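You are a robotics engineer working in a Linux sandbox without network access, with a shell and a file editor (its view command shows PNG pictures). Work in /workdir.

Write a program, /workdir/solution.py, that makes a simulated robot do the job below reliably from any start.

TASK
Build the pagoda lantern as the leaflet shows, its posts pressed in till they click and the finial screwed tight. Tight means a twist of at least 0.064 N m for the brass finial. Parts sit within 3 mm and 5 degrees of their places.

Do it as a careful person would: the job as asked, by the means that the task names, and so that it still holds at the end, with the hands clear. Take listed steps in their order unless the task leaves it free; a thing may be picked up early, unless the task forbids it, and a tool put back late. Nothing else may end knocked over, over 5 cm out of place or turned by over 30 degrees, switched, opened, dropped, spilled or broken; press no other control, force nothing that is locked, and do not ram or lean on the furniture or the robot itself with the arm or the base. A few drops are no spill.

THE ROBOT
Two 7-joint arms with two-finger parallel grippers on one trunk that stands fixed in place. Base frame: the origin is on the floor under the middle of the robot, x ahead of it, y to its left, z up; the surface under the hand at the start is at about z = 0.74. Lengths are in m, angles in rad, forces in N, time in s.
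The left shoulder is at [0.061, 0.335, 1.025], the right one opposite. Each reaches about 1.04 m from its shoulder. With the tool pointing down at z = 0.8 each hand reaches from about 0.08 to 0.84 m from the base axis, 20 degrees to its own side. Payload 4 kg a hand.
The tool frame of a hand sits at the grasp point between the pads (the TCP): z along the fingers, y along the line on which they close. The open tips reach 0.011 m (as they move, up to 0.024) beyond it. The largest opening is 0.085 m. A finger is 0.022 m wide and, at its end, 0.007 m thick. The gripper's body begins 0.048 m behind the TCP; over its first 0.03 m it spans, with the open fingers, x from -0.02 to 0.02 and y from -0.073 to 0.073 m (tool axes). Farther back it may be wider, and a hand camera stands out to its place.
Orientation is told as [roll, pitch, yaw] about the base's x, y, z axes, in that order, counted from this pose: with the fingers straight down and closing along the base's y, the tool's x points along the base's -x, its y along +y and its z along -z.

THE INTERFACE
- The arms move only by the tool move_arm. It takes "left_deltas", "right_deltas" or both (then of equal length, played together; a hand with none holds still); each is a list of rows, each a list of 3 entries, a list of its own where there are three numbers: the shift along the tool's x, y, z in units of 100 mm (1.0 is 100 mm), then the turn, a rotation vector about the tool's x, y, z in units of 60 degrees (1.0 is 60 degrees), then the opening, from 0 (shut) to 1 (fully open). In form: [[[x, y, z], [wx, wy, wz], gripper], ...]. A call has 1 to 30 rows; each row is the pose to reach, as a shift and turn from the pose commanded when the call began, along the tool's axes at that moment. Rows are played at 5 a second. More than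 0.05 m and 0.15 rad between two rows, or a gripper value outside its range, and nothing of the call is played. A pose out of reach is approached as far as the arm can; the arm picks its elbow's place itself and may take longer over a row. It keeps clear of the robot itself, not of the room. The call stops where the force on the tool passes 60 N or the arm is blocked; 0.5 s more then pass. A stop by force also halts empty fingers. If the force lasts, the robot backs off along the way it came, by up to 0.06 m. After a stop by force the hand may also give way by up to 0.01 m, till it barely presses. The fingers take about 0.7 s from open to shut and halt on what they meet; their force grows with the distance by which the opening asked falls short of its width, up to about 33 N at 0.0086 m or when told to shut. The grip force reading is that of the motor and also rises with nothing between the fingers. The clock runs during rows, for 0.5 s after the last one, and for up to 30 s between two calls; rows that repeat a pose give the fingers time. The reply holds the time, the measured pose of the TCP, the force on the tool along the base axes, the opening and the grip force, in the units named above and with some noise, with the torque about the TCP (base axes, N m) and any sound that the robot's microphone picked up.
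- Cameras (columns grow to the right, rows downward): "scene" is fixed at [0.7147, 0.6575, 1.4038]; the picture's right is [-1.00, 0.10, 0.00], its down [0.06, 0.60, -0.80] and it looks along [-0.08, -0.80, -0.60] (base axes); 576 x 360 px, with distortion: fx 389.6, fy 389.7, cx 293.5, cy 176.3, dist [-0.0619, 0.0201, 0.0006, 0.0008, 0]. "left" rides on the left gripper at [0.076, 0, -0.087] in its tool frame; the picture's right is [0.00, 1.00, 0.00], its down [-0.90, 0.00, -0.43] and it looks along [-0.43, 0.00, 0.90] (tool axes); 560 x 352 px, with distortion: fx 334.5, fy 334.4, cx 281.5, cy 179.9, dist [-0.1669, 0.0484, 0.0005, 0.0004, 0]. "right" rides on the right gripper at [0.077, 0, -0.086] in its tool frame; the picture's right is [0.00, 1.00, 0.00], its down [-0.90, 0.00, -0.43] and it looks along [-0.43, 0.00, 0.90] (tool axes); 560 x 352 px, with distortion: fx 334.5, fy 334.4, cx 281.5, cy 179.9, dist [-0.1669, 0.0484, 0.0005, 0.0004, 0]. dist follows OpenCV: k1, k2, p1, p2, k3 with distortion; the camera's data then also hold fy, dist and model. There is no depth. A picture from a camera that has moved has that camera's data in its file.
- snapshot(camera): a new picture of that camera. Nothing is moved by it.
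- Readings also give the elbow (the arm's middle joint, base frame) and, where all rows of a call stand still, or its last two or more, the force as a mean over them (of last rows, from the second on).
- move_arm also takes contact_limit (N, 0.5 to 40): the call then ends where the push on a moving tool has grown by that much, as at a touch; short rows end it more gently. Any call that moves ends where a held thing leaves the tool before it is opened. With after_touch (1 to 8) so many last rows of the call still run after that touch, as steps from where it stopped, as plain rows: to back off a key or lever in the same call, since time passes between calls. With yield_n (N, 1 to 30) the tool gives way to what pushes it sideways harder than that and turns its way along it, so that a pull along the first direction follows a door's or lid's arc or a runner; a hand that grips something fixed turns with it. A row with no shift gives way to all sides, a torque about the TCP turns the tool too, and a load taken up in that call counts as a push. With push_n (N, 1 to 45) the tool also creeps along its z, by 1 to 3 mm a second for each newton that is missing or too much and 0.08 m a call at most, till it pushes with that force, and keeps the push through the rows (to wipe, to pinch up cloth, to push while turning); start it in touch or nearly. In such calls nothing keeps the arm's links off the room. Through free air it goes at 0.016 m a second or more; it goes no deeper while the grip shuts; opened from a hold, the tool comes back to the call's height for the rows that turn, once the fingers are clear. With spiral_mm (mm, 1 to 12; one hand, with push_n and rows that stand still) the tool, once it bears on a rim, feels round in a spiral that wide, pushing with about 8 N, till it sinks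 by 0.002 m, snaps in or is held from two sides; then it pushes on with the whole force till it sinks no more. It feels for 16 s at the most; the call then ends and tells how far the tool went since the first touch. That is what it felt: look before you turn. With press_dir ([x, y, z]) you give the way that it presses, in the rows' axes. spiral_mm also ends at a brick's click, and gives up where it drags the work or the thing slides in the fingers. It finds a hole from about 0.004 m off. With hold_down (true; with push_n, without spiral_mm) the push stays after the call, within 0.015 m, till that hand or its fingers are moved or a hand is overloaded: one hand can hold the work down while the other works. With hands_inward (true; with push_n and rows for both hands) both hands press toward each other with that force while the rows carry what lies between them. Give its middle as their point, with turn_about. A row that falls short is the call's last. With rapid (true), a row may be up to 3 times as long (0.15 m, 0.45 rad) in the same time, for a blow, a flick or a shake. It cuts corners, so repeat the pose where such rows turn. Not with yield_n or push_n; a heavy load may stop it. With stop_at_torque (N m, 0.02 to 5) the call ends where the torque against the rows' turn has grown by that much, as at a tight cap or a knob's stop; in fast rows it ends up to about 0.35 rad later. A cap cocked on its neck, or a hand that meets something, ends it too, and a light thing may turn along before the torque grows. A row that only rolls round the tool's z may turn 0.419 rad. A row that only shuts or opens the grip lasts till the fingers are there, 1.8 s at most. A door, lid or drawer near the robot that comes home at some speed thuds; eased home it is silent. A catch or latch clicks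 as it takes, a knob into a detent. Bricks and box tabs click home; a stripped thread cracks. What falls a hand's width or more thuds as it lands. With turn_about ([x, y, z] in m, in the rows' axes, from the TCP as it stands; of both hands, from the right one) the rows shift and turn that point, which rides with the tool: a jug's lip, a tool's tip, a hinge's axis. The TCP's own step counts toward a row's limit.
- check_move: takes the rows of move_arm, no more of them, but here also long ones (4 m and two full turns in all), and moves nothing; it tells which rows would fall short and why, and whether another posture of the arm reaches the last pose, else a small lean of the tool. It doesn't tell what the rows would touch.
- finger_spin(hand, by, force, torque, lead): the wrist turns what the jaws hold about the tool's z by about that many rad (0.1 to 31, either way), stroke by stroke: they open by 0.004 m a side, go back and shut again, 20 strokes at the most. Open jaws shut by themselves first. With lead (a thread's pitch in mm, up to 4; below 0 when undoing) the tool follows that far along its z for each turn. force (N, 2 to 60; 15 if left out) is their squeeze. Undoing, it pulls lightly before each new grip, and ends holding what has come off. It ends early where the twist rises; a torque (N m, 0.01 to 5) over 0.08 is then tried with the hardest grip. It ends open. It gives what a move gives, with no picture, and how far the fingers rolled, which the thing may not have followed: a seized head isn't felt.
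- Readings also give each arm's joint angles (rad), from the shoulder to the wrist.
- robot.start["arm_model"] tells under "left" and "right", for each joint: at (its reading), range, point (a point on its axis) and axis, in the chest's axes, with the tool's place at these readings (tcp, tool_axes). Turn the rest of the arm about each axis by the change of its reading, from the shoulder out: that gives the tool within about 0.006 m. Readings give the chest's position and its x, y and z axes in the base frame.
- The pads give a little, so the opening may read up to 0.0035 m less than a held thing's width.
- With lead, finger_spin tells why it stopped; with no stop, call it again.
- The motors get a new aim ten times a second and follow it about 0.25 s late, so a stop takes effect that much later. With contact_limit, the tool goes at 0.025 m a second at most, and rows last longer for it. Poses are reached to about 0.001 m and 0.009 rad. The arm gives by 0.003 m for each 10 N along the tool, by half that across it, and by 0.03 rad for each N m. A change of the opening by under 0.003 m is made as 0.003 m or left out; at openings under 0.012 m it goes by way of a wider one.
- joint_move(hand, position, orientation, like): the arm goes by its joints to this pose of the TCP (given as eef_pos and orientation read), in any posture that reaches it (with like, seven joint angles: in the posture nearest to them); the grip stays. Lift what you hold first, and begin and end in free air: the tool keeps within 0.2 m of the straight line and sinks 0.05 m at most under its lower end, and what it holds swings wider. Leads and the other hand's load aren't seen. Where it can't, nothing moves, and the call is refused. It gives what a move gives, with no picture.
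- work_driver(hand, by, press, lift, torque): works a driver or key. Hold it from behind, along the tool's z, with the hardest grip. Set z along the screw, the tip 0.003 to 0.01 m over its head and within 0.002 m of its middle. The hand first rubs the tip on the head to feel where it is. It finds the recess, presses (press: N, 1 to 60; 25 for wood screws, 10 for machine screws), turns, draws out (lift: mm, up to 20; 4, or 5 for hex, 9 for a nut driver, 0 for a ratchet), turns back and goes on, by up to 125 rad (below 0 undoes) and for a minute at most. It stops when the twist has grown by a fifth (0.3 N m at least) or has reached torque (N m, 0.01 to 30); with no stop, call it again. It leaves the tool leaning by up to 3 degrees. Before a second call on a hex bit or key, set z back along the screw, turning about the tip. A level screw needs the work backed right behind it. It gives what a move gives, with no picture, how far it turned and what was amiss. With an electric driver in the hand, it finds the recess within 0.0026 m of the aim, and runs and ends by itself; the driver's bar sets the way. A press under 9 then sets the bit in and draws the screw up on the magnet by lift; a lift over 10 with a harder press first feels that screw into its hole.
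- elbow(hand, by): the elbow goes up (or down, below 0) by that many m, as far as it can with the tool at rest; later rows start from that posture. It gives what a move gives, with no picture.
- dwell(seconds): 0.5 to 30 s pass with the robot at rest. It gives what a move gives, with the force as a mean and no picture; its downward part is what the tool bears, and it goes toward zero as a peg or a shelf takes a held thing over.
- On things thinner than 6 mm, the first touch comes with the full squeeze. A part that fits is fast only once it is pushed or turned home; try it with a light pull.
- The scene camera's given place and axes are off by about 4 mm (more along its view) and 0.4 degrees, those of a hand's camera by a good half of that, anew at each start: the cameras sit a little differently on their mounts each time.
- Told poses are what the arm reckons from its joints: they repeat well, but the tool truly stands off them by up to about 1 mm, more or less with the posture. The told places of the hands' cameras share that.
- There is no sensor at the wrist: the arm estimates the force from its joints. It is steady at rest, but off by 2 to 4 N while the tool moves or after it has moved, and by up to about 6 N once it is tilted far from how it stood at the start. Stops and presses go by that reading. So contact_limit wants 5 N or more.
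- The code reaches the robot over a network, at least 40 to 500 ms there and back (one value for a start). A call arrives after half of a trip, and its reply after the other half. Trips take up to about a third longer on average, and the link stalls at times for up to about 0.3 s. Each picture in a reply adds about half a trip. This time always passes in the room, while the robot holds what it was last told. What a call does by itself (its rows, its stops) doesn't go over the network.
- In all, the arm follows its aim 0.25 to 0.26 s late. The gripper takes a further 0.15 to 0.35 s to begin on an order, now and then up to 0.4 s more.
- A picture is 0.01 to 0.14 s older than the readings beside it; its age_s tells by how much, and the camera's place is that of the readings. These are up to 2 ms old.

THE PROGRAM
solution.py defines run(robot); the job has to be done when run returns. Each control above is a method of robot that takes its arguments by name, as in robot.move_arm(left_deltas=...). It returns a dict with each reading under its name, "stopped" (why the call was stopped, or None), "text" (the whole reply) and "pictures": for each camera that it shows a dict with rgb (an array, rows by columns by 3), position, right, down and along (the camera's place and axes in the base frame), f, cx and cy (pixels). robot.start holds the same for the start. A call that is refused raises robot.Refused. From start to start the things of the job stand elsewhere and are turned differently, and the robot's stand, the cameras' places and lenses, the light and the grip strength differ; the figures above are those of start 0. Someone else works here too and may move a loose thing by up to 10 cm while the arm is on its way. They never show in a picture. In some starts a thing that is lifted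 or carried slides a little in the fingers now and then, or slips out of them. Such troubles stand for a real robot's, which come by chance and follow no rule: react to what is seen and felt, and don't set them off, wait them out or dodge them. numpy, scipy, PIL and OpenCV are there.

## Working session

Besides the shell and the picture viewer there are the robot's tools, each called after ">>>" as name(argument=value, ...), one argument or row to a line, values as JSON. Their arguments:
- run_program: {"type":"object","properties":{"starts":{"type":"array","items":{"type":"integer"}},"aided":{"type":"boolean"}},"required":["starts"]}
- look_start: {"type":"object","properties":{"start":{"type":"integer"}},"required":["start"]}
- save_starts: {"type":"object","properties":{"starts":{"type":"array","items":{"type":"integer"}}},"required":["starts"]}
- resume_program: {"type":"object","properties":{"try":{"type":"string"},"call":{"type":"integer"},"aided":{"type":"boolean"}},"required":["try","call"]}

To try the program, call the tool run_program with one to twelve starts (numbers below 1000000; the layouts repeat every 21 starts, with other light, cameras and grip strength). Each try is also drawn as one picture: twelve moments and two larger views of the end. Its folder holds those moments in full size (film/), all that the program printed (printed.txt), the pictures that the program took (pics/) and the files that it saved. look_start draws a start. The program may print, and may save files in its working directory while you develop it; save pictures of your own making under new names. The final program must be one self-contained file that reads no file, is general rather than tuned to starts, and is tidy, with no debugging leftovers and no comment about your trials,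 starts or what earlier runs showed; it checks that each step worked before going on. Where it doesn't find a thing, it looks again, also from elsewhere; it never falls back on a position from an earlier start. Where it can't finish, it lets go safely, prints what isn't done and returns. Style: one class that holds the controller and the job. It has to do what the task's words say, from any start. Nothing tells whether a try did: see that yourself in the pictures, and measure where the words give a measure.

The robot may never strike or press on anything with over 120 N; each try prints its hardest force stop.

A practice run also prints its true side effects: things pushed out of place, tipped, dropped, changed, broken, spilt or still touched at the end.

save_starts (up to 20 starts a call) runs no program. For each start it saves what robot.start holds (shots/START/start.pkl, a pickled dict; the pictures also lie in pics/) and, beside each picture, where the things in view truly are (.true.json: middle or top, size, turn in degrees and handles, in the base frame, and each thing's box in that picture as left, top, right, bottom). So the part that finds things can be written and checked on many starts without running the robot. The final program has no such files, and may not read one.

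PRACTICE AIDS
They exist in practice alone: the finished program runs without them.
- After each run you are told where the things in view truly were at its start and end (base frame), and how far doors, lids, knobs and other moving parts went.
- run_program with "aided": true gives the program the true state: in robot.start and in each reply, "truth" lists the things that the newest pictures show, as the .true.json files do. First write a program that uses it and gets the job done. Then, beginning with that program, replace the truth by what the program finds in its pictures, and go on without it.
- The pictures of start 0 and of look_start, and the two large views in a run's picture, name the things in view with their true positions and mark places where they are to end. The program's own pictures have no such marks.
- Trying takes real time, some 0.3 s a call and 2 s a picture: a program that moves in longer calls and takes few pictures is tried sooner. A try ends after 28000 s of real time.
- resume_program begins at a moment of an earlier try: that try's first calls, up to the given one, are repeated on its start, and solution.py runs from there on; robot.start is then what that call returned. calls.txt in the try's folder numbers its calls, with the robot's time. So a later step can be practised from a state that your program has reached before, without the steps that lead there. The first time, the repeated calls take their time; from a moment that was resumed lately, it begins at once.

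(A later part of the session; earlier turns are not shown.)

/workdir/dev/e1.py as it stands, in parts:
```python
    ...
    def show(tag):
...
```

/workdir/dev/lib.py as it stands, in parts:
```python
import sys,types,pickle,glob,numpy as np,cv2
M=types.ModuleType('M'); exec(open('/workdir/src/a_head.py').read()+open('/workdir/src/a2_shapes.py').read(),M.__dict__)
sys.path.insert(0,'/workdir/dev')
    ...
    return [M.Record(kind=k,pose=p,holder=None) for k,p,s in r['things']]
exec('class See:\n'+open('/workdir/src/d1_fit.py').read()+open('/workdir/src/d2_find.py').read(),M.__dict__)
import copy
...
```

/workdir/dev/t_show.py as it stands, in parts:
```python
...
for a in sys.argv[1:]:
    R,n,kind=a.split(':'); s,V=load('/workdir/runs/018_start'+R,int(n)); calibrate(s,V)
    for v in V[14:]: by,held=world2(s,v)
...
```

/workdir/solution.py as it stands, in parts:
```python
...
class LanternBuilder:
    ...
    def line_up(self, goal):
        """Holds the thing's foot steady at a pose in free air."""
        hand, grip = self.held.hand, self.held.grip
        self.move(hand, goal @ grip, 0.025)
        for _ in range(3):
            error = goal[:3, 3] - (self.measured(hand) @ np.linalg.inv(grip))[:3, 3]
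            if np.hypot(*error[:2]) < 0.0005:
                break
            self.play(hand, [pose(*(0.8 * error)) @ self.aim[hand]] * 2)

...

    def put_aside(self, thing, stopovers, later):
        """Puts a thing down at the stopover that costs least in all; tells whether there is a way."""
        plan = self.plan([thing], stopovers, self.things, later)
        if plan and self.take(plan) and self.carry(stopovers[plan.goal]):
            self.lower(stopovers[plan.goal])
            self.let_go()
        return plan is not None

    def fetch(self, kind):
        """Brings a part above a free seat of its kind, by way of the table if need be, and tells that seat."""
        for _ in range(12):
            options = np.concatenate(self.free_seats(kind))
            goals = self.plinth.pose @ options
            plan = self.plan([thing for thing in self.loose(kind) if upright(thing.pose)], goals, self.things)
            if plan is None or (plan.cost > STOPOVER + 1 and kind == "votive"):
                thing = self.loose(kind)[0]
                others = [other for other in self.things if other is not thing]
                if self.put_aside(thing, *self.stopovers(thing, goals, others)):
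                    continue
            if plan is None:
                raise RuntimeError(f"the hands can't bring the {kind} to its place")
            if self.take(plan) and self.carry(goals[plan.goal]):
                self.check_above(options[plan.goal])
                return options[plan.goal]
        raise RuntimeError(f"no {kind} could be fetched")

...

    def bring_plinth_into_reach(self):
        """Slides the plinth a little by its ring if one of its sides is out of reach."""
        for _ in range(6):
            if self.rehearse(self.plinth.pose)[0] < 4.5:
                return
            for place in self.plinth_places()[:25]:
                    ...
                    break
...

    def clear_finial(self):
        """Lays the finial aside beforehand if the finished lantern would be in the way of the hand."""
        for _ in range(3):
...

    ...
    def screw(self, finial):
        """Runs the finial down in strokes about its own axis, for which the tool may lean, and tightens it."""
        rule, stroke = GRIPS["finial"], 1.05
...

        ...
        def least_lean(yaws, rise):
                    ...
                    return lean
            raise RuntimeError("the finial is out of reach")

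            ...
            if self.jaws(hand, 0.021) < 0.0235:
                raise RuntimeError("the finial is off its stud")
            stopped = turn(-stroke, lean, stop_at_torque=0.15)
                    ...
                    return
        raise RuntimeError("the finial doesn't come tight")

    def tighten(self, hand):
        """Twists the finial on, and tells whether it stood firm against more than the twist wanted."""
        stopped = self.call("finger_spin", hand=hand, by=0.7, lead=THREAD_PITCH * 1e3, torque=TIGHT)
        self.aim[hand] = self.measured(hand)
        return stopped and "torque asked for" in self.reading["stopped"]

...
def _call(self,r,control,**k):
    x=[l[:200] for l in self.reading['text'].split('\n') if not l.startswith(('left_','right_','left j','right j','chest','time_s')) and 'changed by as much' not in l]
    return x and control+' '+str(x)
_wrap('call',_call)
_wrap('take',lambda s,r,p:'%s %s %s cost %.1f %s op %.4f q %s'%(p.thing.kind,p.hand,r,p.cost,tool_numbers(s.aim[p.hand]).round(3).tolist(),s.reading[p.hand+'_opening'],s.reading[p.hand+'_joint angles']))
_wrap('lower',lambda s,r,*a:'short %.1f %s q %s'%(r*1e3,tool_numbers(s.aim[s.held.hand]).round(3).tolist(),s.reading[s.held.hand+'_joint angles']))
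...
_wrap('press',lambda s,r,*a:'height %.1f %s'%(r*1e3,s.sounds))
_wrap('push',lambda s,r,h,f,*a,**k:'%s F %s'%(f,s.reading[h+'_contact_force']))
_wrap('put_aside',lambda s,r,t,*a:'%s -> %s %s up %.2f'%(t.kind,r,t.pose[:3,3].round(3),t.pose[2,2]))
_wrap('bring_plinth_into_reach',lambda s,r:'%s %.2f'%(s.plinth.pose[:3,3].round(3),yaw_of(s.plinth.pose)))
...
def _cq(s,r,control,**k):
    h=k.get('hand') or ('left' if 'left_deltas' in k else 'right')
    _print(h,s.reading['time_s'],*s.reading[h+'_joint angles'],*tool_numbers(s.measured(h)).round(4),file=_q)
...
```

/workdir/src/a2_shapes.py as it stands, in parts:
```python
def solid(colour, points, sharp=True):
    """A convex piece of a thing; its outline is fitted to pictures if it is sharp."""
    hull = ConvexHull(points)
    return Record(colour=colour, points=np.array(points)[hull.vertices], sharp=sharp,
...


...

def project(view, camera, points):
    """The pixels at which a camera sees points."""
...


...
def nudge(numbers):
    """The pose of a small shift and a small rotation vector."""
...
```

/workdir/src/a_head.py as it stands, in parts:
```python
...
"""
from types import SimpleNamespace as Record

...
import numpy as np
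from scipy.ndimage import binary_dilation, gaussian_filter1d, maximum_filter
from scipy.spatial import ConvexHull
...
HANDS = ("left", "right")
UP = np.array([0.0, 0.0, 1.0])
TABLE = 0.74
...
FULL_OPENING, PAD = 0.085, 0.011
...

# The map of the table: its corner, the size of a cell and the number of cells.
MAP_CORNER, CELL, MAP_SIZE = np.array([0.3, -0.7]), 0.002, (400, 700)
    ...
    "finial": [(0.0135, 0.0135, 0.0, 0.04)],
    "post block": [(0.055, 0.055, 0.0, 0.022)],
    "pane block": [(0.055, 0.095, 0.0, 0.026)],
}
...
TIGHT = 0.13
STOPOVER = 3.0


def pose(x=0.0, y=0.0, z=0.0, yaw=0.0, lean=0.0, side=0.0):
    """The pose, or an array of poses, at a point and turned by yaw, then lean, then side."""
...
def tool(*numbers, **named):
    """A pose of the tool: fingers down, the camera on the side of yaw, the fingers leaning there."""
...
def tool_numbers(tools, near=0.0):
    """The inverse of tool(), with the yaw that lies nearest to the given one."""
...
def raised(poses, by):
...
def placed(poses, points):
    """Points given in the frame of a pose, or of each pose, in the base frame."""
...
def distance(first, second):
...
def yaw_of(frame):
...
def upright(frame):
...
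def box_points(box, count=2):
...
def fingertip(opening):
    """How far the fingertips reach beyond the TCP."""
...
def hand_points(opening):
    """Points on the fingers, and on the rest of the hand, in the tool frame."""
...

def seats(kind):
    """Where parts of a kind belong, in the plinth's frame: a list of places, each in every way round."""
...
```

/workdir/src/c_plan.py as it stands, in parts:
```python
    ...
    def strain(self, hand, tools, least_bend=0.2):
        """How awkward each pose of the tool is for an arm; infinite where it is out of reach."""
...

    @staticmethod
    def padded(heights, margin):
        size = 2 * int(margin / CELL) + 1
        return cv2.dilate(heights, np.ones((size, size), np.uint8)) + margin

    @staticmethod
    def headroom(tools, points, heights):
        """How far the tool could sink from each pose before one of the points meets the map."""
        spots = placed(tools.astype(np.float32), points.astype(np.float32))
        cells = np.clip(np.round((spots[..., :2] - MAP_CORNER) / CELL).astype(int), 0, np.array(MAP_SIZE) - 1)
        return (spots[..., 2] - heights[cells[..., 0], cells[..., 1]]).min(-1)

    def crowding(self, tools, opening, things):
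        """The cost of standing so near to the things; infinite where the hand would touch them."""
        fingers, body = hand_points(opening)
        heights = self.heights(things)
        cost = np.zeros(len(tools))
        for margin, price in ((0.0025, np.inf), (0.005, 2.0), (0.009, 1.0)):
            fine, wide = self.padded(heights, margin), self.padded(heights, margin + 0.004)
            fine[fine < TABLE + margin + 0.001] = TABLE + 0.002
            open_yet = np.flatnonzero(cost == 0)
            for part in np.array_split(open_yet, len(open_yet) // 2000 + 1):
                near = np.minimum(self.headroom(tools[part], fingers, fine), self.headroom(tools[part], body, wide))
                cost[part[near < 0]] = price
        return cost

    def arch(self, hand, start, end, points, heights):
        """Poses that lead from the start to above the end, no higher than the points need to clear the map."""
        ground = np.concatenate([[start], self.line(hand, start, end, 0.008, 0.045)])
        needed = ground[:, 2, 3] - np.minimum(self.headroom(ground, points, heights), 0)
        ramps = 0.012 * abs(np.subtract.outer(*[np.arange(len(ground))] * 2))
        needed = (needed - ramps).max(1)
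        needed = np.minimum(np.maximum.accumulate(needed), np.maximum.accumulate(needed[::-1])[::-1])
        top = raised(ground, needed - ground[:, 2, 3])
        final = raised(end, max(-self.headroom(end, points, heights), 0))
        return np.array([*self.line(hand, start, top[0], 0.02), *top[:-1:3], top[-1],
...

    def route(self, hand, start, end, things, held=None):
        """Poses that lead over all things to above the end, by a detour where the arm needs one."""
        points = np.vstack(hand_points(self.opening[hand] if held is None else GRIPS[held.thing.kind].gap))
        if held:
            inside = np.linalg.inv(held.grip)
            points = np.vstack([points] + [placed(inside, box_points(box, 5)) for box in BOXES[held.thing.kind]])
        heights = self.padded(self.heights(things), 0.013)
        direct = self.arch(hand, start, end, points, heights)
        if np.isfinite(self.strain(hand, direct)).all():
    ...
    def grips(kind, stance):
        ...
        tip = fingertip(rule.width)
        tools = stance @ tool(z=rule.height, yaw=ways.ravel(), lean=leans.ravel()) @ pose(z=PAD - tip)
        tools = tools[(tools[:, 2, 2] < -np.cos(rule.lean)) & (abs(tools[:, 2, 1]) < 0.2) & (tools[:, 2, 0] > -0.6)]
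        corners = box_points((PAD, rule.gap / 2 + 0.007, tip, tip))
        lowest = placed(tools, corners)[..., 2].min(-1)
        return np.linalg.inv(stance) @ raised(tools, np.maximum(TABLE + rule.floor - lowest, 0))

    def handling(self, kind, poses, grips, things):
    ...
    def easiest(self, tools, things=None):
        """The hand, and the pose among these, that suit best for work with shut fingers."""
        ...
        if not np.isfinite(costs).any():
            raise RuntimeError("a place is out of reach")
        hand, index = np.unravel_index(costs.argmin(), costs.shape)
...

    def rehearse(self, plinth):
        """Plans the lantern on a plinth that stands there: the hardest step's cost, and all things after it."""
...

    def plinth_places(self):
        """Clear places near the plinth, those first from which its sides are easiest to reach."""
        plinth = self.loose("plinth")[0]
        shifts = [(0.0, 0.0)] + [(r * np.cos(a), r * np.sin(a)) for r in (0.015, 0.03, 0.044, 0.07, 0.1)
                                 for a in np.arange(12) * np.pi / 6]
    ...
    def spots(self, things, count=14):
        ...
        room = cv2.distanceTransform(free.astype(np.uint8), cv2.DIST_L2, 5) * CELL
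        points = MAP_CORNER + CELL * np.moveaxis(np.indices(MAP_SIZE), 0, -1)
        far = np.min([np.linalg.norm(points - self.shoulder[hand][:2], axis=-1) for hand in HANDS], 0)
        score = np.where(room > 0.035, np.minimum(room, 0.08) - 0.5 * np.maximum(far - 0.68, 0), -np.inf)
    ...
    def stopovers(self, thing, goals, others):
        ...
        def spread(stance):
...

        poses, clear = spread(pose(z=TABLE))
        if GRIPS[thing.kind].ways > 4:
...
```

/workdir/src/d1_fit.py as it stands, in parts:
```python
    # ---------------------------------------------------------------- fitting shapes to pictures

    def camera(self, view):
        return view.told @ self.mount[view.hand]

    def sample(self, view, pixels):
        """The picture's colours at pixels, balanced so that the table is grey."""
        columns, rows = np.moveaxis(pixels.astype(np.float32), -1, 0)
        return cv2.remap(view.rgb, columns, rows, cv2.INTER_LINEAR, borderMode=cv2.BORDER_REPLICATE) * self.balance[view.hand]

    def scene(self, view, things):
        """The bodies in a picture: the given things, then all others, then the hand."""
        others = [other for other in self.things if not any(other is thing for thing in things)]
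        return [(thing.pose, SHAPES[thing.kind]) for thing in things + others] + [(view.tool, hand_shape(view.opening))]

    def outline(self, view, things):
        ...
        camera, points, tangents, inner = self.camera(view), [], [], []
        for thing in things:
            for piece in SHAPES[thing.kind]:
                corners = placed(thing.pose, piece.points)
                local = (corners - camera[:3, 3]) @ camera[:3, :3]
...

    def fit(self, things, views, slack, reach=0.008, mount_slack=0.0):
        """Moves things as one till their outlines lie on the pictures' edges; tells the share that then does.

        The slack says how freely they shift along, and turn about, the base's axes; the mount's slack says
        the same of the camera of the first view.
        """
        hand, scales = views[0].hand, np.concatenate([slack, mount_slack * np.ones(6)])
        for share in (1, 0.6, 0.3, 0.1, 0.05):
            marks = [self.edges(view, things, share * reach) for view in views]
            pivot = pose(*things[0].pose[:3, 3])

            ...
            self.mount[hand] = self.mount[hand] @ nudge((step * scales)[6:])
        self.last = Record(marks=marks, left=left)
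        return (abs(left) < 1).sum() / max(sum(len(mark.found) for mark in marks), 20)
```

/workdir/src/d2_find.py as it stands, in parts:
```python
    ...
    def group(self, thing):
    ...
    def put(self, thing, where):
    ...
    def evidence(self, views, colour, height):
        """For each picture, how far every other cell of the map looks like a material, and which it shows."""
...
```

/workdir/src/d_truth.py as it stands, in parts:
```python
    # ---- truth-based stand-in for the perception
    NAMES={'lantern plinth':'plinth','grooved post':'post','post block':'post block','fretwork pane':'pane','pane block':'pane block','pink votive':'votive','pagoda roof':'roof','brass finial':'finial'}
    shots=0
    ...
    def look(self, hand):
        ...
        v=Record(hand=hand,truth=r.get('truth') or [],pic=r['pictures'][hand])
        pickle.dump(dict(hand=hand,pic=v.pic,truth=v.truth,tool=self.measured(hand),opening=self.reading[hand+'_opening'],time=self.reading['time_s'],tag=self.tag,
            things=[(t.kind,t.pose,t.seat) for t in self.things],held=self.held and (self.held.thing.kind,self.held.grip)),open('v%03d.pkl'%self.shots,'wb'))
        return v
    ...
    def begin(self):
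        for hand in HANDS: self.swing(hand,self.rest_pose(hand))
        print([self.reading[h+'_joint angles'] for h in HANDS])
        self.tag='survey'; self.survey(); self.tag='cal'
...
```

```bash
cd /workdir; cp -r src /workdir/dev/src_old; python3 - <<'EOF'
s=open('src/a_head.py').read()
a=s.index('# The map of the table'); b=s.index('def pose(')
s=s[:a]+'''# The map of the table: its corner, the size of a cell, the number of cells, and every other cell's place.
MAP_CORNER, CELL, MAP_SIZE = np.array([0.3, -0.7]), 0.002, (400, 700)
MAP_POINTS = np.dstack([MAP_CORNER + CELL * np.dstack(np.indices(MAP_SIZE)), np.zeros(MAP_SIZE)])[::2, ::2]

# The room that each thing takes, as boxes (half length, half width, bottom, top).
BOXES = {
    "plinth": [(0.072, 0.072, 0.0, 0.024), (0.026, 0.026, 0.024, 0.033)],
    "post": [(0.008, 0.008, 0.0, 0.117)],
    "votive": [(0.02, 0.02, 0.0, 0.06)],
    "pane": [(0.0455, 0.0015, 0.0, 0.094)],
    "roof": [(0.081, 0.081, 0.0, 0.03), (0.048, 0.048, 0.03, 0.046), (0.028, 0.028, 0.046, 0.06),
             (0.016, 0.016, 0.06, 0.08), (0.003, 0.003, 0.08, 0.089)],
    "finial": [(0.0135, 0.0135, 0.0, 0.04)],
    "post block": [(0.055, 0.055, 0.0, 0.022)],
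    "pane block": [(0.055, 0.095, 0.0, 0.026)],
}

# How each part is held: its width and the jaws' gap around it, the height of the grip on it, how far the
# fingertips reach past that, their least height over its foot, the number of ways round, the greatest lean.
GRIPS = {
    "plinth": Record(width=0.052, gap=0.07, height=0.03, depth=PAD, floor=0.0255, ways=24, lean=0.31),
    "post": Record(width=0.016, gap=0.032, height=0.099, depth=PAD, floor=0.003, ways=4, lean=1.05),
    "votive": Record(width=0.04, gap=0.054, height=0.05, depth=PAD, floor=0.003, ways=24, lean=1.05),
    "pane": Record(width=0.003, gap=0.018, height=0.077, depth=PAD, floor=0.003, ways=2, lean=0.85),
    "roof": Record(width=0.032, gap=0.052, height=0.07, depth=PAD, floor=0.0605, ways=4, lean=0.75),
    "finial": Record(width=0.027, gap=0.044, height=0.022, depth=0.016, floor=0.0025, ways=36, lean=1.05),
}

# The parts in the leaflet's order: how far above its seat each enters, how far short of it it may be let go,
# and the push with which it feels for the way in.
PARTS = {
    "post": Record(entry=0.011, short=0.004, push=12),
    "votive": Record(entry=0.009, short=0.004, push=8),
    "pane": Record(entry=0.105, short=0.04, push=6),
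    "roof": Record(entry=0.01, short=0.004, push=8),
    "finial": Record(entry=0.003, short=0.002, push=8),
}
STUD_HEIGHT, THREAD_LENGTH, THREAD_PITCH = 0.086, 0.006, 0.001
TIGHT = 0.13  # N m: twice the twist that is asked for
STOPOVER = 3.0  # the cost of putting a part down on its way
PATIENCE = 14  # the number of setbacks after which the job is given up

# How freely a fit may shift and turn a thing on the table, a thing in a holder or the hand, and a camera.
ON_TABLE = np.array([0.01, 0.01, 0.0, 0.0, 0.0, 0.15])
IN_PLACE = np.array([0.001, 0.001, 0.0, 0.0, 0.0, 0.02])
SLIDING = np.array([0.001, 0.001, 0.005, 0.0, 0.0, 0.02])
ON_MOUNT = np.array([0.002, 0.002, 0.003, 0.004, 0.004, 0.004])


class Setback(Exception):
    """Something went otherwise than planned, so the table has to be looked over anew."""


'''+s[b:]
s=s.replace('''def seats(kind):''','''def stances(kind):
    """The ways in which a thing can stand or lie on the table."""
    lying = {"post": (0.0079, np.pi / 2, 0.06), "votive": (0.02, np.pi / 2, 0.03), "finial": (0.0135, 1.47, 0.022)}
    if kind not in lying:
        return [] if kind == "pane" else [pose(z=TABLE)]
    height, tilt, middle = lying[kind]
    return [pose(z=TABLE), pose(z=TABLE + height, lean=tilt) @ pose(z=-middle)]


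def kit():
    """The things of the job, as yet unplaced, with the posts and the panes in their blocks."""
    things = {kind: Record(kind=kind, pose=pose(z=TABLE), holder=None, home=False)
              for kind in ("plinth", "roof", "post block", "pane block", "votive", "finial")}
    stored = [("post", pose(x, y, TABLE + 0.01)) for x in (-0.03, 0.03) for y in (-0.03, 0.03)]
    stored += [("pane", pose(0.0, y, TABLE + 0.006)) for y in (-0.075, -0.025, 0.025, 0.075)]
    return [*things.values(), *(Record(kind=kind, pose=where, holder=things[kind + " block"], home=False)
                                for kind, where in stored)]


def seats(kind):''')
open('src/a_head.py','w').write(s)

s=open('src/a2_shapes.py').read()
s=s.replace("\ndef solid(","\n\ndef solid(",1) if not s.startswith("\n\n") else s
open('src/a2_shapes.py','w').write(s)
EOF
cat > src/b_arm.py <<'EOF'


class LanternBuilder:
    """The controller of both arms, and the job."""

    def __init__(self, robot):
        self.robot = robot
        self.reading = robot.start
        chest, axes = np.array(robot.start["chest position"]), np.array(robot.start["chest axes"])
        self.shoulder = {hand: chest + robot.start["arm_model"][hand]["point"][1] @ axes for hand in HANDS}
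        self.aim = {hand: self.measured(hand) for hand in HANDS}
        self.opening = {hand: FULL_OPENING for hand in HANDS}
        self.rig = {hand: np.linalg.inv(told_camera(robot.start["pictures"][hand])) @ self.aim[hand] for hand in HANDS}
        self.mount, self.balance = {}, {}
        self.held = None
        self.clicked = False
        self.things = kit()
        self.plinth = self.things[0]
        self.clutter = np.full(MAP_SIZE, TABLE + 0.13, np.float32)
        self.bare = None

    # ---------------------------------------------------------------- moving the arms

    def call(self, control, **arguments):
        """Uses a control of the robot, keeps its readings and tells whether it was stopped."""
        self.reading = getattr(self.robot, control)(**arguments)
        self.clicked |= bool(re.search("heard:.*(snap|click)", self.reading["text"]))
        return bool(self.reading["stopped"])

    def measured(self, hand):
        roll, pitch, yaw = self.reading[hand + "_orientation"]
        return pose(*self.reading[hand + "_eef_pos"], yaw, -pitch, roll) @ tool(yaw=np.pi)

    def bearing(self, hand, frame):
        x, y = frame[:2, 3] - self.shoulder[hand][:2]
        return np.arctan2(y, x)

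    def line(self, hand, start, end, step=0.04, turn_step=0.135):
        """Poses from start to end, turning the way round that keeps the wrist off its stop."""
        first, last = (tool_numbers(frame, self.bearing(hand, frame)) for frame in (start, end))
        change = last - first
        turn = np.hypot(change[3], np.linalg.norm(change[4:])) + 0.5 * min(abs(change[3]), abs(change[5]))
        count = int(max(np.linalg.norm(change[:3]) / step, turn / turn_step)) + 1
        return tool(*(first + change * np.linspace(0, 1, count + 1)[1:, None]).T)

    def play(self, hand, poses, **options):
        """Moves through the poses and tells whether it was stopped on the way."""
        for first in range(0, len(poses), 20):
            part = np.array(poses[first:first + 20])
            rows = [[(10 * step[:3, 3]).tolist(),
                     (Rotation.from_matrix(step[:3, :3]).as_rotvec() * 3 / np.pi).tolist(),
                     self.opening[hand] / FULL_OPENING] for step in np.linalg.inv(self.aim[hand]) @ part]
            stopped = self.call("move_arm", **{hand + "_deltas": rows}, **options)
            stopped = stopped or "out of reach" in self.reading["text"]
            self.aim[hand] = self.measured(hand) if stopped or "push_n" in options else part[-1]
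            self.check_hold()
            if stopped:
                return True
        return False

    def check_hold(self):
        if self.held:
            kind, width = self.held.thing.kind, GRIPS[self.held.thing.kind].width
            if abs(self.reading[self.held.hand + "_opening"] - width) > min(0.006, 0.6 * width):
                self.held = None
                raise Setback(f"the {kind} is not between the fingers")

    def trim(self, hand, share):
        """In free air, takes a share of the tool's error for a slip in the reckoning of its aim."""
        aim = tool_numbers(self.aim[hand])
        self.aim[hand] = tool(*(aim + share * (tool_numbers(self.measured(hand), aim[3]) - aim)))

    def fly(self, hand, poses):
        """Moves through poses that lie in free air."""
        if self.play(hand, poses):
            raise Setback(f"the {hand} hand was stopped on its way")
        self.trim(hand, 0.6)

    def move(self, hand, target, step=0.025):
        self.fly(hand, self.line(hand, self.aim[hand], target, step))

    def feel(self, hand, target, limit=6.0, step=0.004):
        """Moves straight until it touches something, and tells whether it did."""
        return self.play(hand, self.line(hand, self.aim[hand], target, step), contact_limit=limit)

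    def push(self, hand, force, rows, **options):
        down = (-self.aim[hand][2, :3]).tolist()
        self.play(hand, [self.aim[hand]] * rows, push_n=force, press_dir=down, **options)

    def jaws(self, hand, opening):
        """Sets the jaws, waits for them and tells the width between them."""
        if opening != self.opening[hand]:
            self.opening[hand] = opening
            self.play(hand, [self.aim[hand]] * 3)
        return self.reading[hand + "_opening"]

    def swing(self, hand, target):
        """Goes by the joints into a posture with the elbow up and the wrist in mid range."""
        angles = Rotation.from_matrix((target @ tool(yaw=np.pi))[:3, :3]).as_euler("xyz")
        self.call("joint_move", hand=hand, position=target[:3, 3].tolist(), orientation=angles.tolist(),
                  like=[0.0, 0.5, -0.2, 1.5, 0.1, 1.0, 0.0])
        self.aim[hand] = self.measured(hand)

    def rest_pose(self, hand):
        return tool(0.5, 1.35 * self.shoulder[hand][1], 1.03, 0.0, 0.2)

    def rest(self, hand):
        if distance(self.aim[hand], self.rest_pose(hand)) > 0.05:
            self.fly(hand, self.route(hand, self.aim[hand], self.rest_pose(hand), self.things))

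    def twisted(self, hand):
        """Whether the elbow has drifted far out or the wrist has turned over."""
        angles = self.reading[hand + "_joint angles"]
        return abs(angles[2]) > 1.45 or abs(angles[4]) > 1.9 or angles[5] < -0.05

    def unwind(self, hand):
        high = raised(self.rest_pose(hand), 0.1)
        self.play(hand, self.line(hand, self.aim[hand], raised(self.aim[hand], high[2, 3] - self.aim[hand][2, 3])))
        self.swing(hand, high)

    def travel(self, hand, target, opening=None):
        """Goes over everything on the table to the target, or as near above it as is clear, and sets the jaws."""
        self.rest(HANDS[hand == "left"])
        others = [thing for thing in self.things if not (self.held and thing is self.held.thing)]
        for _ in range(2):
            if self.twisted(hand):
                self.unwind(hand)
            self.fly(hand, self.route(hand, self.aim[hand], target, others, self.held, opening))
            if not self.twisted(hand):
                break
        if opening is not None:
            self.jaws(hand, opening)
EOF
python3 - <<'EOF'
s=open('/workdir/src/a_head.py').read()
s=s.replace('from types import','import re\nfrom types import')
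open('/workdir/src/a_head.py','w').write(s)
s=open('/workdir/src/a2_shapes.py').read()
s=s.replace('''def project(view''','''def told_camera(picture):
    frame = pose(*picture["position"])
    frame[:3, :3] = Rotation.from_matrix(np.transpose([picture[axis] for axis in ("right", "down", "along")])).as_matrix()
    return frame


def project(view''')
open('/workdir/src/a2_shapes.py','w').write(s)

s=open('/workdir/src/c_plan.py').read()
s=s.replace('''    def route(self, hand, start, end, things, held=None):
        """Poses that lead over all things to above the end, by a detour where the arm needs one."""
        points = np.vstack(hand_points(self.opening[hand] if held is None else GRIPS[held.thing.kind].gap))
        if held:
            inside = np.linalg.inv(held.grip)
            points = np.vstack([points] + [placed(inside, box_points(box, 5)) for box in BOXES[held.thing.kind]])
        heights = self.padded(self.heights(things), 0.013)
''','''    def route(self, hand, start, end, things, held=None, opening=None):
        """Poses that lead over all things to above the end, by a detour where the arm needs one."""
        heights = self.padded(self.heights(things), 0.013)
        if held:
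            boxes = [placed(np.linalg.inv(held.grip), box_points(box, 5)) for box in BOXES[held.thing.kind]]
            points, heights = np.vstack([*hand_points(GRIPS[held.thing.kind].gap), *boxes]), heights + SLIDE
        else:
            points = np.vstack(hand_points(self.opening[hand]) + hand_points(opening or self.opening[hand]))
''')
s=s.replace("@ pose(z=PAD - tip)","@ pose(z=rule.depth - tip)")
s=s.replace('''        lowest = placed(tools, corners)[..., 2].min(-1)
        return np.linalg.inv(stance) @ raised(tools, np.maximum(TABLE + rule.floor - lowest, 0))''','''        lowest = placed(tools, corners)[..., 2].min(-1)
        foot = stance[2, 3] if upright(stance) else TABLE
        return np.linalg.inv(stance) @ raised(tools, np.maximum(foot + rule.floor - lowest, 0))''')
s=s.replace('raise RuntimeError("a place is out of reach")','raise Setback("a place is out of reach")')
a=s.index("    def rehearse("); b=s.index("    def plinth_places")
s=s[:a]+'''    @staticmethod
    def loose(kind, things):
        return [thing for thing in things if thing.kind == kind and not (thing.holder and thing.holder.kind == "plinth")]

    def free_seats(self, kind, things):
        """The seats of a kind that are still empty, in the plinth's frame."""
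        plinth = things[0]
        taken = [thing.pose for thing in things if thing.kind == kind and thing.holder is plinth]
        return [seat for seat in seats(kind) if all(distance(plinth.pose @ seat[0], other) > 0.02 for other in taken)]

    def next_plan(self, kind, things):
        """The way to fill the hardest free seat of a kind that can be filled at one go, or None."""
        choices = [thing for thing in self.loose(kind, things) if upright(thing.pose) or kind == "post"]
        plans = []
        for seat in self.free_seats(kind, things):
            plan = self.plan(choices, things[0].pose @ seat, things)
            if plan:
                plans.append(Record(**vars(plan), seat=seat[plan.goal]))
        return max(plans, key=lambda plan: plan.cost, default=None)

    def rehearse(self, place):
        """Plans the lantern with its plinth at a place: the hardest step's cost, and all things after it."""
        things, hardest = deepcopy(self.things), 0.0
        things[0].pose = place
        for kind in ("post", "votive", "pane", "roof"):
            for thing in self.loose(kind, things):
                plan = Record(thing=thing, seat=seats(kind)[0][0], cost=0.0)
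                if kind in ("post", "pane"):
                    plan = self.next_plan(kind, things)
                if plan is None:
                    return np.inf, things
                plan.thing.pose, plan.thing.holder, hardest = place @ plan.seat, things[0], max(hardest, plan.cost)
        return hardest, things

'''+s[b:]
s=s.replace('''        plinth = self.loose("plinth")[0]
''','''        plinth = self.plinth
''')
s=s.replace('''        points = MAP_CORNER + CELL * np.moveaxis(np.indices(MAP_SIZE), 0, -1)
''','''        points = MAP_CORNER + CELL * np.dstack(np.indices(MAP_SIZE))
''')
a=s.index("        poses, clear = spread(pose(z=TABLE))")
s=s[:a]+'''        def usable(poses, clear, cost):
            keep = clear & np.isfinite(cost)
            return poses[keep], cost[keep] + STOPOVER

        poses, cost = goals, np.zeros(len(goals))
        if thing.kind not in ("post", "pane"):
            standing, clear = spread(pose(z=TABLE))
            alike = 16 if GRIPS[thing.kind].ways > 4 else 1
            onward = np.repeat(self.onward(thing.kind, standing[::alike], poses, cost, others), alike)
            poses, cost = usable(standing, clear, onward)
        if not upright(thing.pose):
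            lying, clear = spread(stances(thing.kind)[-1])
            lying, further = usable(lying, clear, self.onward(thing.kind, lying, poses, cost, others))
            poses, cost = np.concatenate([poses, lying]), np.concatenate([cost, further])
        return poses[cost > 0], cost[cost > 0]
'''
open('/workdir/src/c_plan.py','w').write(s)
s=open('/workdir/src/a_head.py').read()
s=s.replace("import re\n","import re\nfrom copy import deepcopy\n").replace("STOPOVER = 3.0","SLIDE = 0.01  # room for a carried part to slide down in the fingers\nSTOPOVER = 3.0")
s=s.replace("import binary_dilation, gaussian_filter1d, maximum_filter","import binary_dilation, binary_opening, distance_transform_edt, gaussian_filter1d, label, maximum_filter")
open('/workdir/src/a_head.py','w').write(s)

s=open('/workdir/src/d1_fit.py').read()
s=s.replace('''    # ---------------------------------------------------------------- fitting shapes to pictures
''','''
    # ---------------------------------------------------------------- fitting shapes to pictures

    def look(self, hand):
        """Takes a picture with a hand's camera."""
        picture = self.robot.snapshot(camera=hand)["pictures"][hand]
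        lens = np.array([[picture["f"], 0, picture["cx"]], [0, picture["fy"], picture["cy"]], [0, 0, 1]])
        view = Record(hand=hand, rgb=picture["rgb"].astype(np.float32), told=told_camera(picture), lens=lens,
                      distortion=np.array(picture["dist"], float), opening=self.reading[hand + "_opening"])
        view.tool = view.told @ self.rig[hand]
        if self.held:
            self.held.thing.pose = view.tool @ np.linalg.inv(self.held.grip)
        return view
''')
s=s.replace('''    def fit(self, things, views, slack, reach=0.008, mount_slack=0.0):
        """Moves things as one till their outlines lie on the pictures' edges; tells the share that then does.

        The slack says how freely they shift along, and turn about, the base's axes; the mount's slack says
        the same of the camera of the first view.
        """
        hand, scales''','''    def fit(self, thing, views, slack, reach=0.008, mount_slack=0.0):
        """Moves a thing and what it holds till their outlines lie on the pictures' edges; tells the share that does.

        The slack says how freely it shifts along, and turns about, the base's axes; the mount's slack says
        the same of the camera of the first view.
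        """
        things = self.group(thing)
        hand, scales''')
s=s.replace("pivot = pose(*things[0].pose[:3, 3])","pivot = pose(*placed(thing.pose, box_points(BOXES[thing.kind][0])).mean(0))")
s=s.replace('''            for thing in things:
                thing.pose = pivot @ nudge((step * scales)[:6]) @ np.linalg.inv(pivot) @ thing.pose
''','''            self.put(thing, pivot @ nudge((step * scales)[:6]) @ np.linalg.inv(pivot) @ thing.pose)
''').replace("        self.last = Record(marks=marks, left=left)\n","")
open('/workdir/src/d1_fit.py','w').write(s)
EOF
cat >> src/d2_find.py <<'EOF'

    def locate(self, thing, views, slack=ON_TABLE, reach=0.008, least=0.5):
        """Refines a thing's pose, and tells whether the pictures show it there; if not, its pose stays."""
        before = thing.pose
        if self.fit(thing, views, slack, reach) > least:
            return True
        self.put(thing, before)
        return False

    def find(self, thing, views):
        """Searches the whole table for a thing, and tells whether it was found."""
        matches = [match for stance in stances(thing.kind) for match in self.matches(thing, stance, views)]
        tried = []
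        for _, where in sorted(matches, key=lambda match: -match[0]):
            if len(tried) < 30 and not any(upright(where) and upright(other) and distance(where, other) < 0.012
                                           for other in tried):
                tried.append(where)
                self.put(thing, where)
                if self.locate(thing, views, reach=min(max(BOXES[thing.kind][0]) / 4, 0.024), least=0.6):
                    return True
        self.put(thing, pose(z=TABLE))
        return False

    def confirm(self, thing, view):
        """Makes sure from a close view that a thing is where it was, and refines its pose."""
        if not self.locate(thing.holder or thing, [view]):
            raise Setback(f"the {(thing.holder or thing).kind} is no longer where it was")
        if thing.holder and not self.locate(thing, [view], IN_PLACE, 0.003, 0.4):
            thing.holder = None
            raise Setback(f"the {thing.kind} is not in its place")

    def view_of(self, hand, thing, yaw=0.0, lean=0.44):
        """Looks at a thing from nearby, with the hand turned and leaning as nearly like this as it can."""
        yaws, leans = (a.ravel() for a in np.meshgrid(np.arange(-13, 14) / 10, np.arange(-4, 18) / 20))
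        targets = tool(*thing.pose[:3, 3], self.bearing(hand, thing.pose) + yaws, leans) @ pose(0.002, 0.0, -0.175)
        cost = 0.1 * self.strain(hand, raised(targets, 0.02), 0.55) + (yaws - yaw) ** 2 + 4 * (leans - lean) ** 2
        if not np.isfinite(cost).any():
            raise Setback(f"the {thing.kind} is out of reach")
        self.travel(hand, targets[cost.argmin()], FULL_OPENING)
        return self.look(hand)

    def overview(self, attempt):
        """Pictures of the whole table from above, taken from other places at each attempt."""
        shift = 0.03 * min(attempt, 1) * np.array([np.cos(2.4 * attempt), np.sin(2.4 * attempt)])
        views = []
        for hand in sorted(HANDS, key=lambda hand: -distance(self.aim[hand], self.rest_pose(hand))):
            for spot in ((0.5, 0.1), (0.66, 0.1), (0.66, 0.32), (0.5, 0.32)):
                x, y = spot + shift
                self.travel(hand, tool(x, y * np.sign(self.shoulder[hand][1]), 1.08, 0.0, 0.5), FULL_OPENING)
                views.append(self.look(hand))
        return views

    def calibrate(self, views):
        """Finds each camera's colour cast from the table, and how it truly sits from views round the plinth."""
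        for hand in HANDS:
            colours = np.concatenate([view.rgb[:200:4, ::4].reshape(-1, 3) for view in views if view.hand == hand])
            greys = colours[(colours.max(1) < 1.35 * colours.min(1)) & (colours.min(1) > 80)]
            self.balance[hand], self.mount[hand] = 160 / np.median(greys, 0), np.eye(4)
        matches = self.matches(self.plinth, pose(z=TABLE), views)
        if not matches:
            raise Setback("the plinth is not to be seen")
        self.plinth.pose = max(matches, key=lambda match: match[0])[1]
        for hand in (views[-1].hand, views[0].hand):
            own = [view for view in views if view.hand == hand]
            own += [self.view_of(hand, self.plinth, *way) for way in ((-1.3, 0.25), (0, 0.7), (0, -0.1), (1.3, 0.25))]
            if self.fit(self.plinth, own, ON_TABLE, 0.012, ON_MOUNT) < 0.6:
                raise Setback("the plinth is no longer where it was")

    def map_table(self, views):
        """Maps where the table is bare, and gives a height to all else on it that doesn't belong to the job."""
        self.clutter = np.full(MAP_SIZE, TABLE, np.float32)
        known = self.padded(self.heights(self.things), 0.012)[::2, ::2] > TABLE + 0.013
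        grey = self.evidence(views, "table", TABLE)[0].max(0) > 0.5
        patches = label(binary_opening(grey | known, iterations=3))[0]
        table = patches == np.bincount(patches.ravel())[1:].argmax() + 1
        foreign = binary_opening(np.maximum.accumulate(table & ~known) & ~table, iterations=3)
        heights = foreign * np.minimum(0.05 + 1.2 * CELL * distance_transform_edt(foreign), 0.15)
        self.clutter += np.kron(heights, np.ones((2, 2)))
        self.bare = np.kron(table & grey, np.ones((2, 2))) > 0

    def survey(self, attempt):
        """Looks the table over, and finds every thing that isn't where it was."""
        views = self.overview(attempt)
        if self.bare is None:
            self.calibrate(views)
        lost = [thing for thing in self.things if thing.holder is None and not self.locate(thing, views)]
        for thing in lost:
            self.put(thing, pose(z=TABLE))
        missing = [thing.kind for thing in lost if not self.find(thing, views)]
        self.map_table(views)
        if missing:
            raise Setback(f"the {missing[0]} is not to be seen")
EOF
cat > src/e_job.py <<'EOF'

    # ---------------------------------------------------------------- handling the parts

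    def take(self, plan):
        """Looks at a thing from just above and grips it there; tells whether the plan still suited it."""
        hand, thing = plan.hand, plan.thing
        expected = thing.pose @ plan.grip
        self.travel(hand, raised(expected, 0.045), GRIPS[thing.kind].gap)
        self.confirm(thing, self.look(hand))
        target = thing.pose @ plan.grip
        if distance(target, expected) > 0.008 or abs(target[:3, :3] - expected[:3, :3]).max() > 0.15:
            return False
        self.move(hand, raised(target, self.aim[hand][2, 3] - target[2, 3]))
        if self.feel(hand, target, 7.0, 0.005) and self.aim[hand][2, 3] > target[2, 3] + 0.002:
            raise Setback(f"something is in the way of the {thing.kind}")
        error = np.linalg.inv(target) @ self.measured(hand)
        self.jaws(hand, 0.0)
        self.held = Record(hand=hand, thing=thing, origin=thing.pose,
                           grip=plan.grip @ pose(error[0, 3], 0.0, error[2, 3], lean=error[2, 0]))
        self.check_hold()
        thing.holder = None
        self.gauge(self.look(hand), IN_PLACE, 0.003)
        return True

    def gauge(self, view, slack, reach):
        """Measures in a picture how the held thing sits in the hand."""
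        self.locate(self.held.thing, [view], slack, reach)
        self.held.grip = np.linalg.inv(self.held.thing.pose) @ view.tool

    def let_go(self, where):
        """Opens the jaws round a thing that has come to rest at a pose, and lifts the hand off it."""
        hand, thing, self.held = self.held.hand, self.held.thing, None
        thing.pose = where
        self.jaws(hand, GRIPS[thing.kind].gap)
        self.move(hand, raised(self.aim[hand], 0.045), 0.015)

    def line_up(self, goal):
        """Holds the thing's foot steady at a pose in free air."""
        hand, grip = self.held.hand, self.held.grip
        self.move(hand, goal @ grip)
        for _ in range(3):
            error = goal[:3, 3] - (self.measured(hand) @ np.linalg.inv(grip))[:3, 3]
            if np.hypot(*error[:2]) < 0.0004:
                break
            self.play(hand, [pose(*(0.8 * error)) @ self.aim[hand]] * 2)

    def descend(self, goal):
        """Lowers the held thing straight down till it bears, and tells how far that is above a goal."""
        hand = self.held.hand
        self.feel(hand, raised(self.aim[hand], -self.shortfall(goal) - 0.006))
        return self.shortfall(goal)

    def shortfall(self, goal):
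        return self.measured(self.held.hand)[2, 3] - (goal @ self.held.grip)[2, 3]

    def lower(self, goal, entry=0.0, short=np.inf, push=6):
        """Lowers the held thing into a goal, feeling round at its mouth if need be; tells how far it stays above."""
        self.line_up(raised(goal, entry + SLIDE + 0.004))
        if self.descend(goal) > short:
            self.push(self.held.hand, push, 3, spiral_mm=5)
            if 0.015 < self.shortfall(goal) < entry - 0.01:
                self.descend(goal)
        return self.shortfall(goal)

    def set_down(self, goal):
        """Carries the held thing to a pose on the table or in its block, and leaves it there."""
        self.travel(self.held.hand, goal @ self.held.grip)
        if self.held.thing.kind in ("post", "pane") and upright(goal):
            self.lower(goal, 0.02, 0.009)
        else:
            self.lower(goal)
        self.let_go(goal)

    def put_aside(self, thing, stopovers, later):
        """Puts a thing down at the stopover that costs least in all; tells whether there is a way."""
        plan = self.plan([thing], stopovers, self.things, later)
        if plan and self.take(plan):
            self.set_down(stopovers[plan.goal])
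        return plan is not None

    def fetch(self, kind):
        """Takes a part in a grip that suits a free seat, by way of the table if need be, and tells that seat."""
        for _ in range(8):
            plan = self.next_plan(kind, self.things)
            if plan is None or (plan.cost > STOPOVER + 1 and kind == "votive"):
                thing = self.loose(kind, self.things)[0]
                goals = self.plinth.pose @ np.concatenate(self.free_seats(kind, self.things))
                others = [other for other in self.things if other is not thing]
                if self.put_aside(thing, *self.stopovers(thing, goals, others)):
                    continue
            if plan is None:
                break
            if kind == "roof":
                self.confirm(self.plinth, self.view_of(plan.hand, self.plinth))
            if self.take(plan):
                return plan.seat
        raise Setback(f"the hands can't bring the {kind} to its place")

    def aim_at(self, seat):
        """Carries the held part above a seat, looks at both, and tells where that seat truly is."""
        hand, kind = self.held.hand, self.held.thing.kind
        self.travel(hand, self.plinth.pose @ seat @ self.held.grip)
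        view = self.look(hand)
        if kind in ("votive", "roof", "finial"):
            self.gauge(view, SLIDING, 0.008)
        if kind == "finial":
            roof = next(thing for thing in self.things if thing.kind == "roof")
            self.confirm(roof, view)
            return pose(*(roof.pose[:2, 3] - self.plinth.pose[:2, 3])) @ self.plinth.pose @ seat
        if kind != "roof":
            self.confirm(self.plinth, view)
        return self.plinth.pose @ seat

    def sound_post(self, goal):
        """Touches the plinth beside a socket with the held post, to learn how far it has slid in the fingers."""
        beside = pose(*0.25 * (self.plinth.pose[:2, 3] - goal[:2, 3]), PARTS["post"].entry) @ goal
        self.move(self.held.hand, raised(self.aim[self.held.hand], 0.025), 0.01)
        self.held.grip = pose(z=self.lower(beside)) @ self.held.grip

    def insert(self, kind):
        """Fetches a part and puts it into a seat; it is let go only once it is felt to be in."""
        seat, rule = self.fetch(kind), PARTS[kind]
        part = self.held.thing
        for _ in range(4):
            goal = self.aim_at(seat)
            self.clicked = False
            if -0.004 < self.lower(goal, rule.entry, rule.short, rule.push) < rule.short or self.clicked:
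                part.holder, part.home = self.plinth, kind == "post" and self.clicked
                self.let_go(goal)
                return
            if kind == "post":
                self.sound_post(self.plinth.pose @ seat)
        raise Setback(f"the {kind} doesn't go into its place")

    def press(self, part, forces):
        """Presses on a part's top with shut fingers, harder until it clicks; tells how far it stood too high."""
        top = placed(part.pose, np.array([[0, 0, BOXES[part.kind][0][3]]]))[0]
        yaw, lean = (a.ravel() for a in np.meshgrid(np.arange(-6, 7) / 4, [0.0, 0.15, 0.25, 0.35, 0.45]))
        tip = pose(np.where(lean > 0, PAD - 0.001, 0.0), 0.0, -fingertip(0.0))
        hand, target = self.easiest(tool(*top, yaw, lean) @ tip, [other for other in self.things if other is not part])
        self.travel(hand, raised(target, 0.02 if part.kind == "post" else 0.05), 0.0)
        self.clicked = False
        self.feel(hand, raised(target, -0.008), 6.0, 0.003)
        height = self.measured(hand)[2, 3] - target[2, 3]
        for force in forces:
            if height > -0.004 and not self.clicked:
                self.push(hand, force, 6)
        self.move(hand, raised(target, max(height, 0) + 0.02), 0.01)
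        if height < -0.004:
            part.holder = None
            raise Setback(f"the {part.kind} is not in its place")
        return height

    # ---------------------------------------------------------------- the steps of the job

    def bring_plinth_into_reach(self):
        """Slides the empty plinth a little by its ring if one of its sides is out of reach."""
        for bearable in (4.5, 6.0, 6.0):
            if self.rehearse(self.plinth.pose)[0] < bearable:
                return
            for place in self.plinth_places()[:25]:
                plan = self.plan([self.plinth], place[None], self.things)
                if plan and self.rehearse(place)[0] < 4:
                    break
            else:
                return
            if self.take(plan):
                self.move(plan.hand, raised(self.aim[plan.hand], 0.002))
                self.move(plan.hand, raised(place @ self.held.grip, 0.002), 0.005)
                self.feel(plan.hand, raised(place @ self.held.grip, -0.001))
                self.let_go(place)
                self.confirm(self.plinth, self.look(plan.hand))

    def clear_finial(self):
        """Lays the finial aside beforehand if the finished lantern would be in the way of the hand."""
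        finial = self.loose("finial", self.things)[0]
        later = [thing for thing in self.rehearse(self.plinth.pose)[1] if thing.kind != "finial"]
        for _ in range(3):
            stopovers, cost = self.stopovers(finial, self.plinth.pose @ seats("finial")[0], later)
            waiting = self.plan([finial], stopovers, later, cost)
            now = self.plan([finial], stopovers, self.things, cost)
            if now is None or (waiting and waiting.cost < now.cost + 1):
                return
            self.put_aside(finial, stopovers, cost)

    def active_hand(self):
        return max(HANDS, key=lambda hand: distance(self.aim[hand], self.rest_pose(hand)))

    def finish_post(self, post):
        self.press(post, (15, 25, 35, 45))
        if not self.clicked:
            raise Setback("a post doesn't click")

    def finish_pane(self, pane):
        self.confirm(self.plinth, self.look(self.active_hand()))
        if not any(self.press(pane, (8,)) < 0.0025 for _ in range(3)):
            raise Setback("a pane doesn't go down its grooves")

    def finish_finial(self, finial):
        """Runs the finial down in strokes about its own axis, for which the tool may lean, and tightens it."""
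        rule, stroke = GRIPS["finial"], 1.05
        hand = min(HANDS, key=lambda hand: np.linalg.norm(finial.pose[:3, 3] - self.shoulder[hand]))
        middle, turned = self.bearing(hand, finial.pose), 0.0

        def grip(yaw, lean):
            sunk = min(turned * THREAD_PITCH / (2 * np.pi), THREAD_LENGTH)
            point = finial.pose[:3, 3] + (rule.height - sunk) * UP
            return tool(*point, middle + yaw, lean) @ pose(z=PAD - fingertip(rule.width))

        def least_lean(yaws, rise):
            for lean in np.arange(13) / 20:
                if np.isfinite(self.strain(hand, raised(grip(yaws, lean), rise))).all():
                    return lean
            raise Setback("the finial is out of reach")

        def turn(yaw, lean, **options):
            now = tool_numbers(self.aim[hand], middle)[3:5] - (middle, 0)
            count = int(np.hypot(yaw - now[0], lean - now[1]) / 0.13) + 1
            return self.play(hand, grip(*np.linspace(now, (yaw, lean), count + 1)[1:].T), **options)

        lean = max(least_lean(np.array([-stroke, stroke]), 0.01), least_lean(0.0, 0.05))
        self.travel(hand, raised(grip(0.0, lean), 0.045), rule.gap)
        self.confirm(finial, self.look(hand))
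        self.move(hand, raised(grip(0.0, lean), 0.04))
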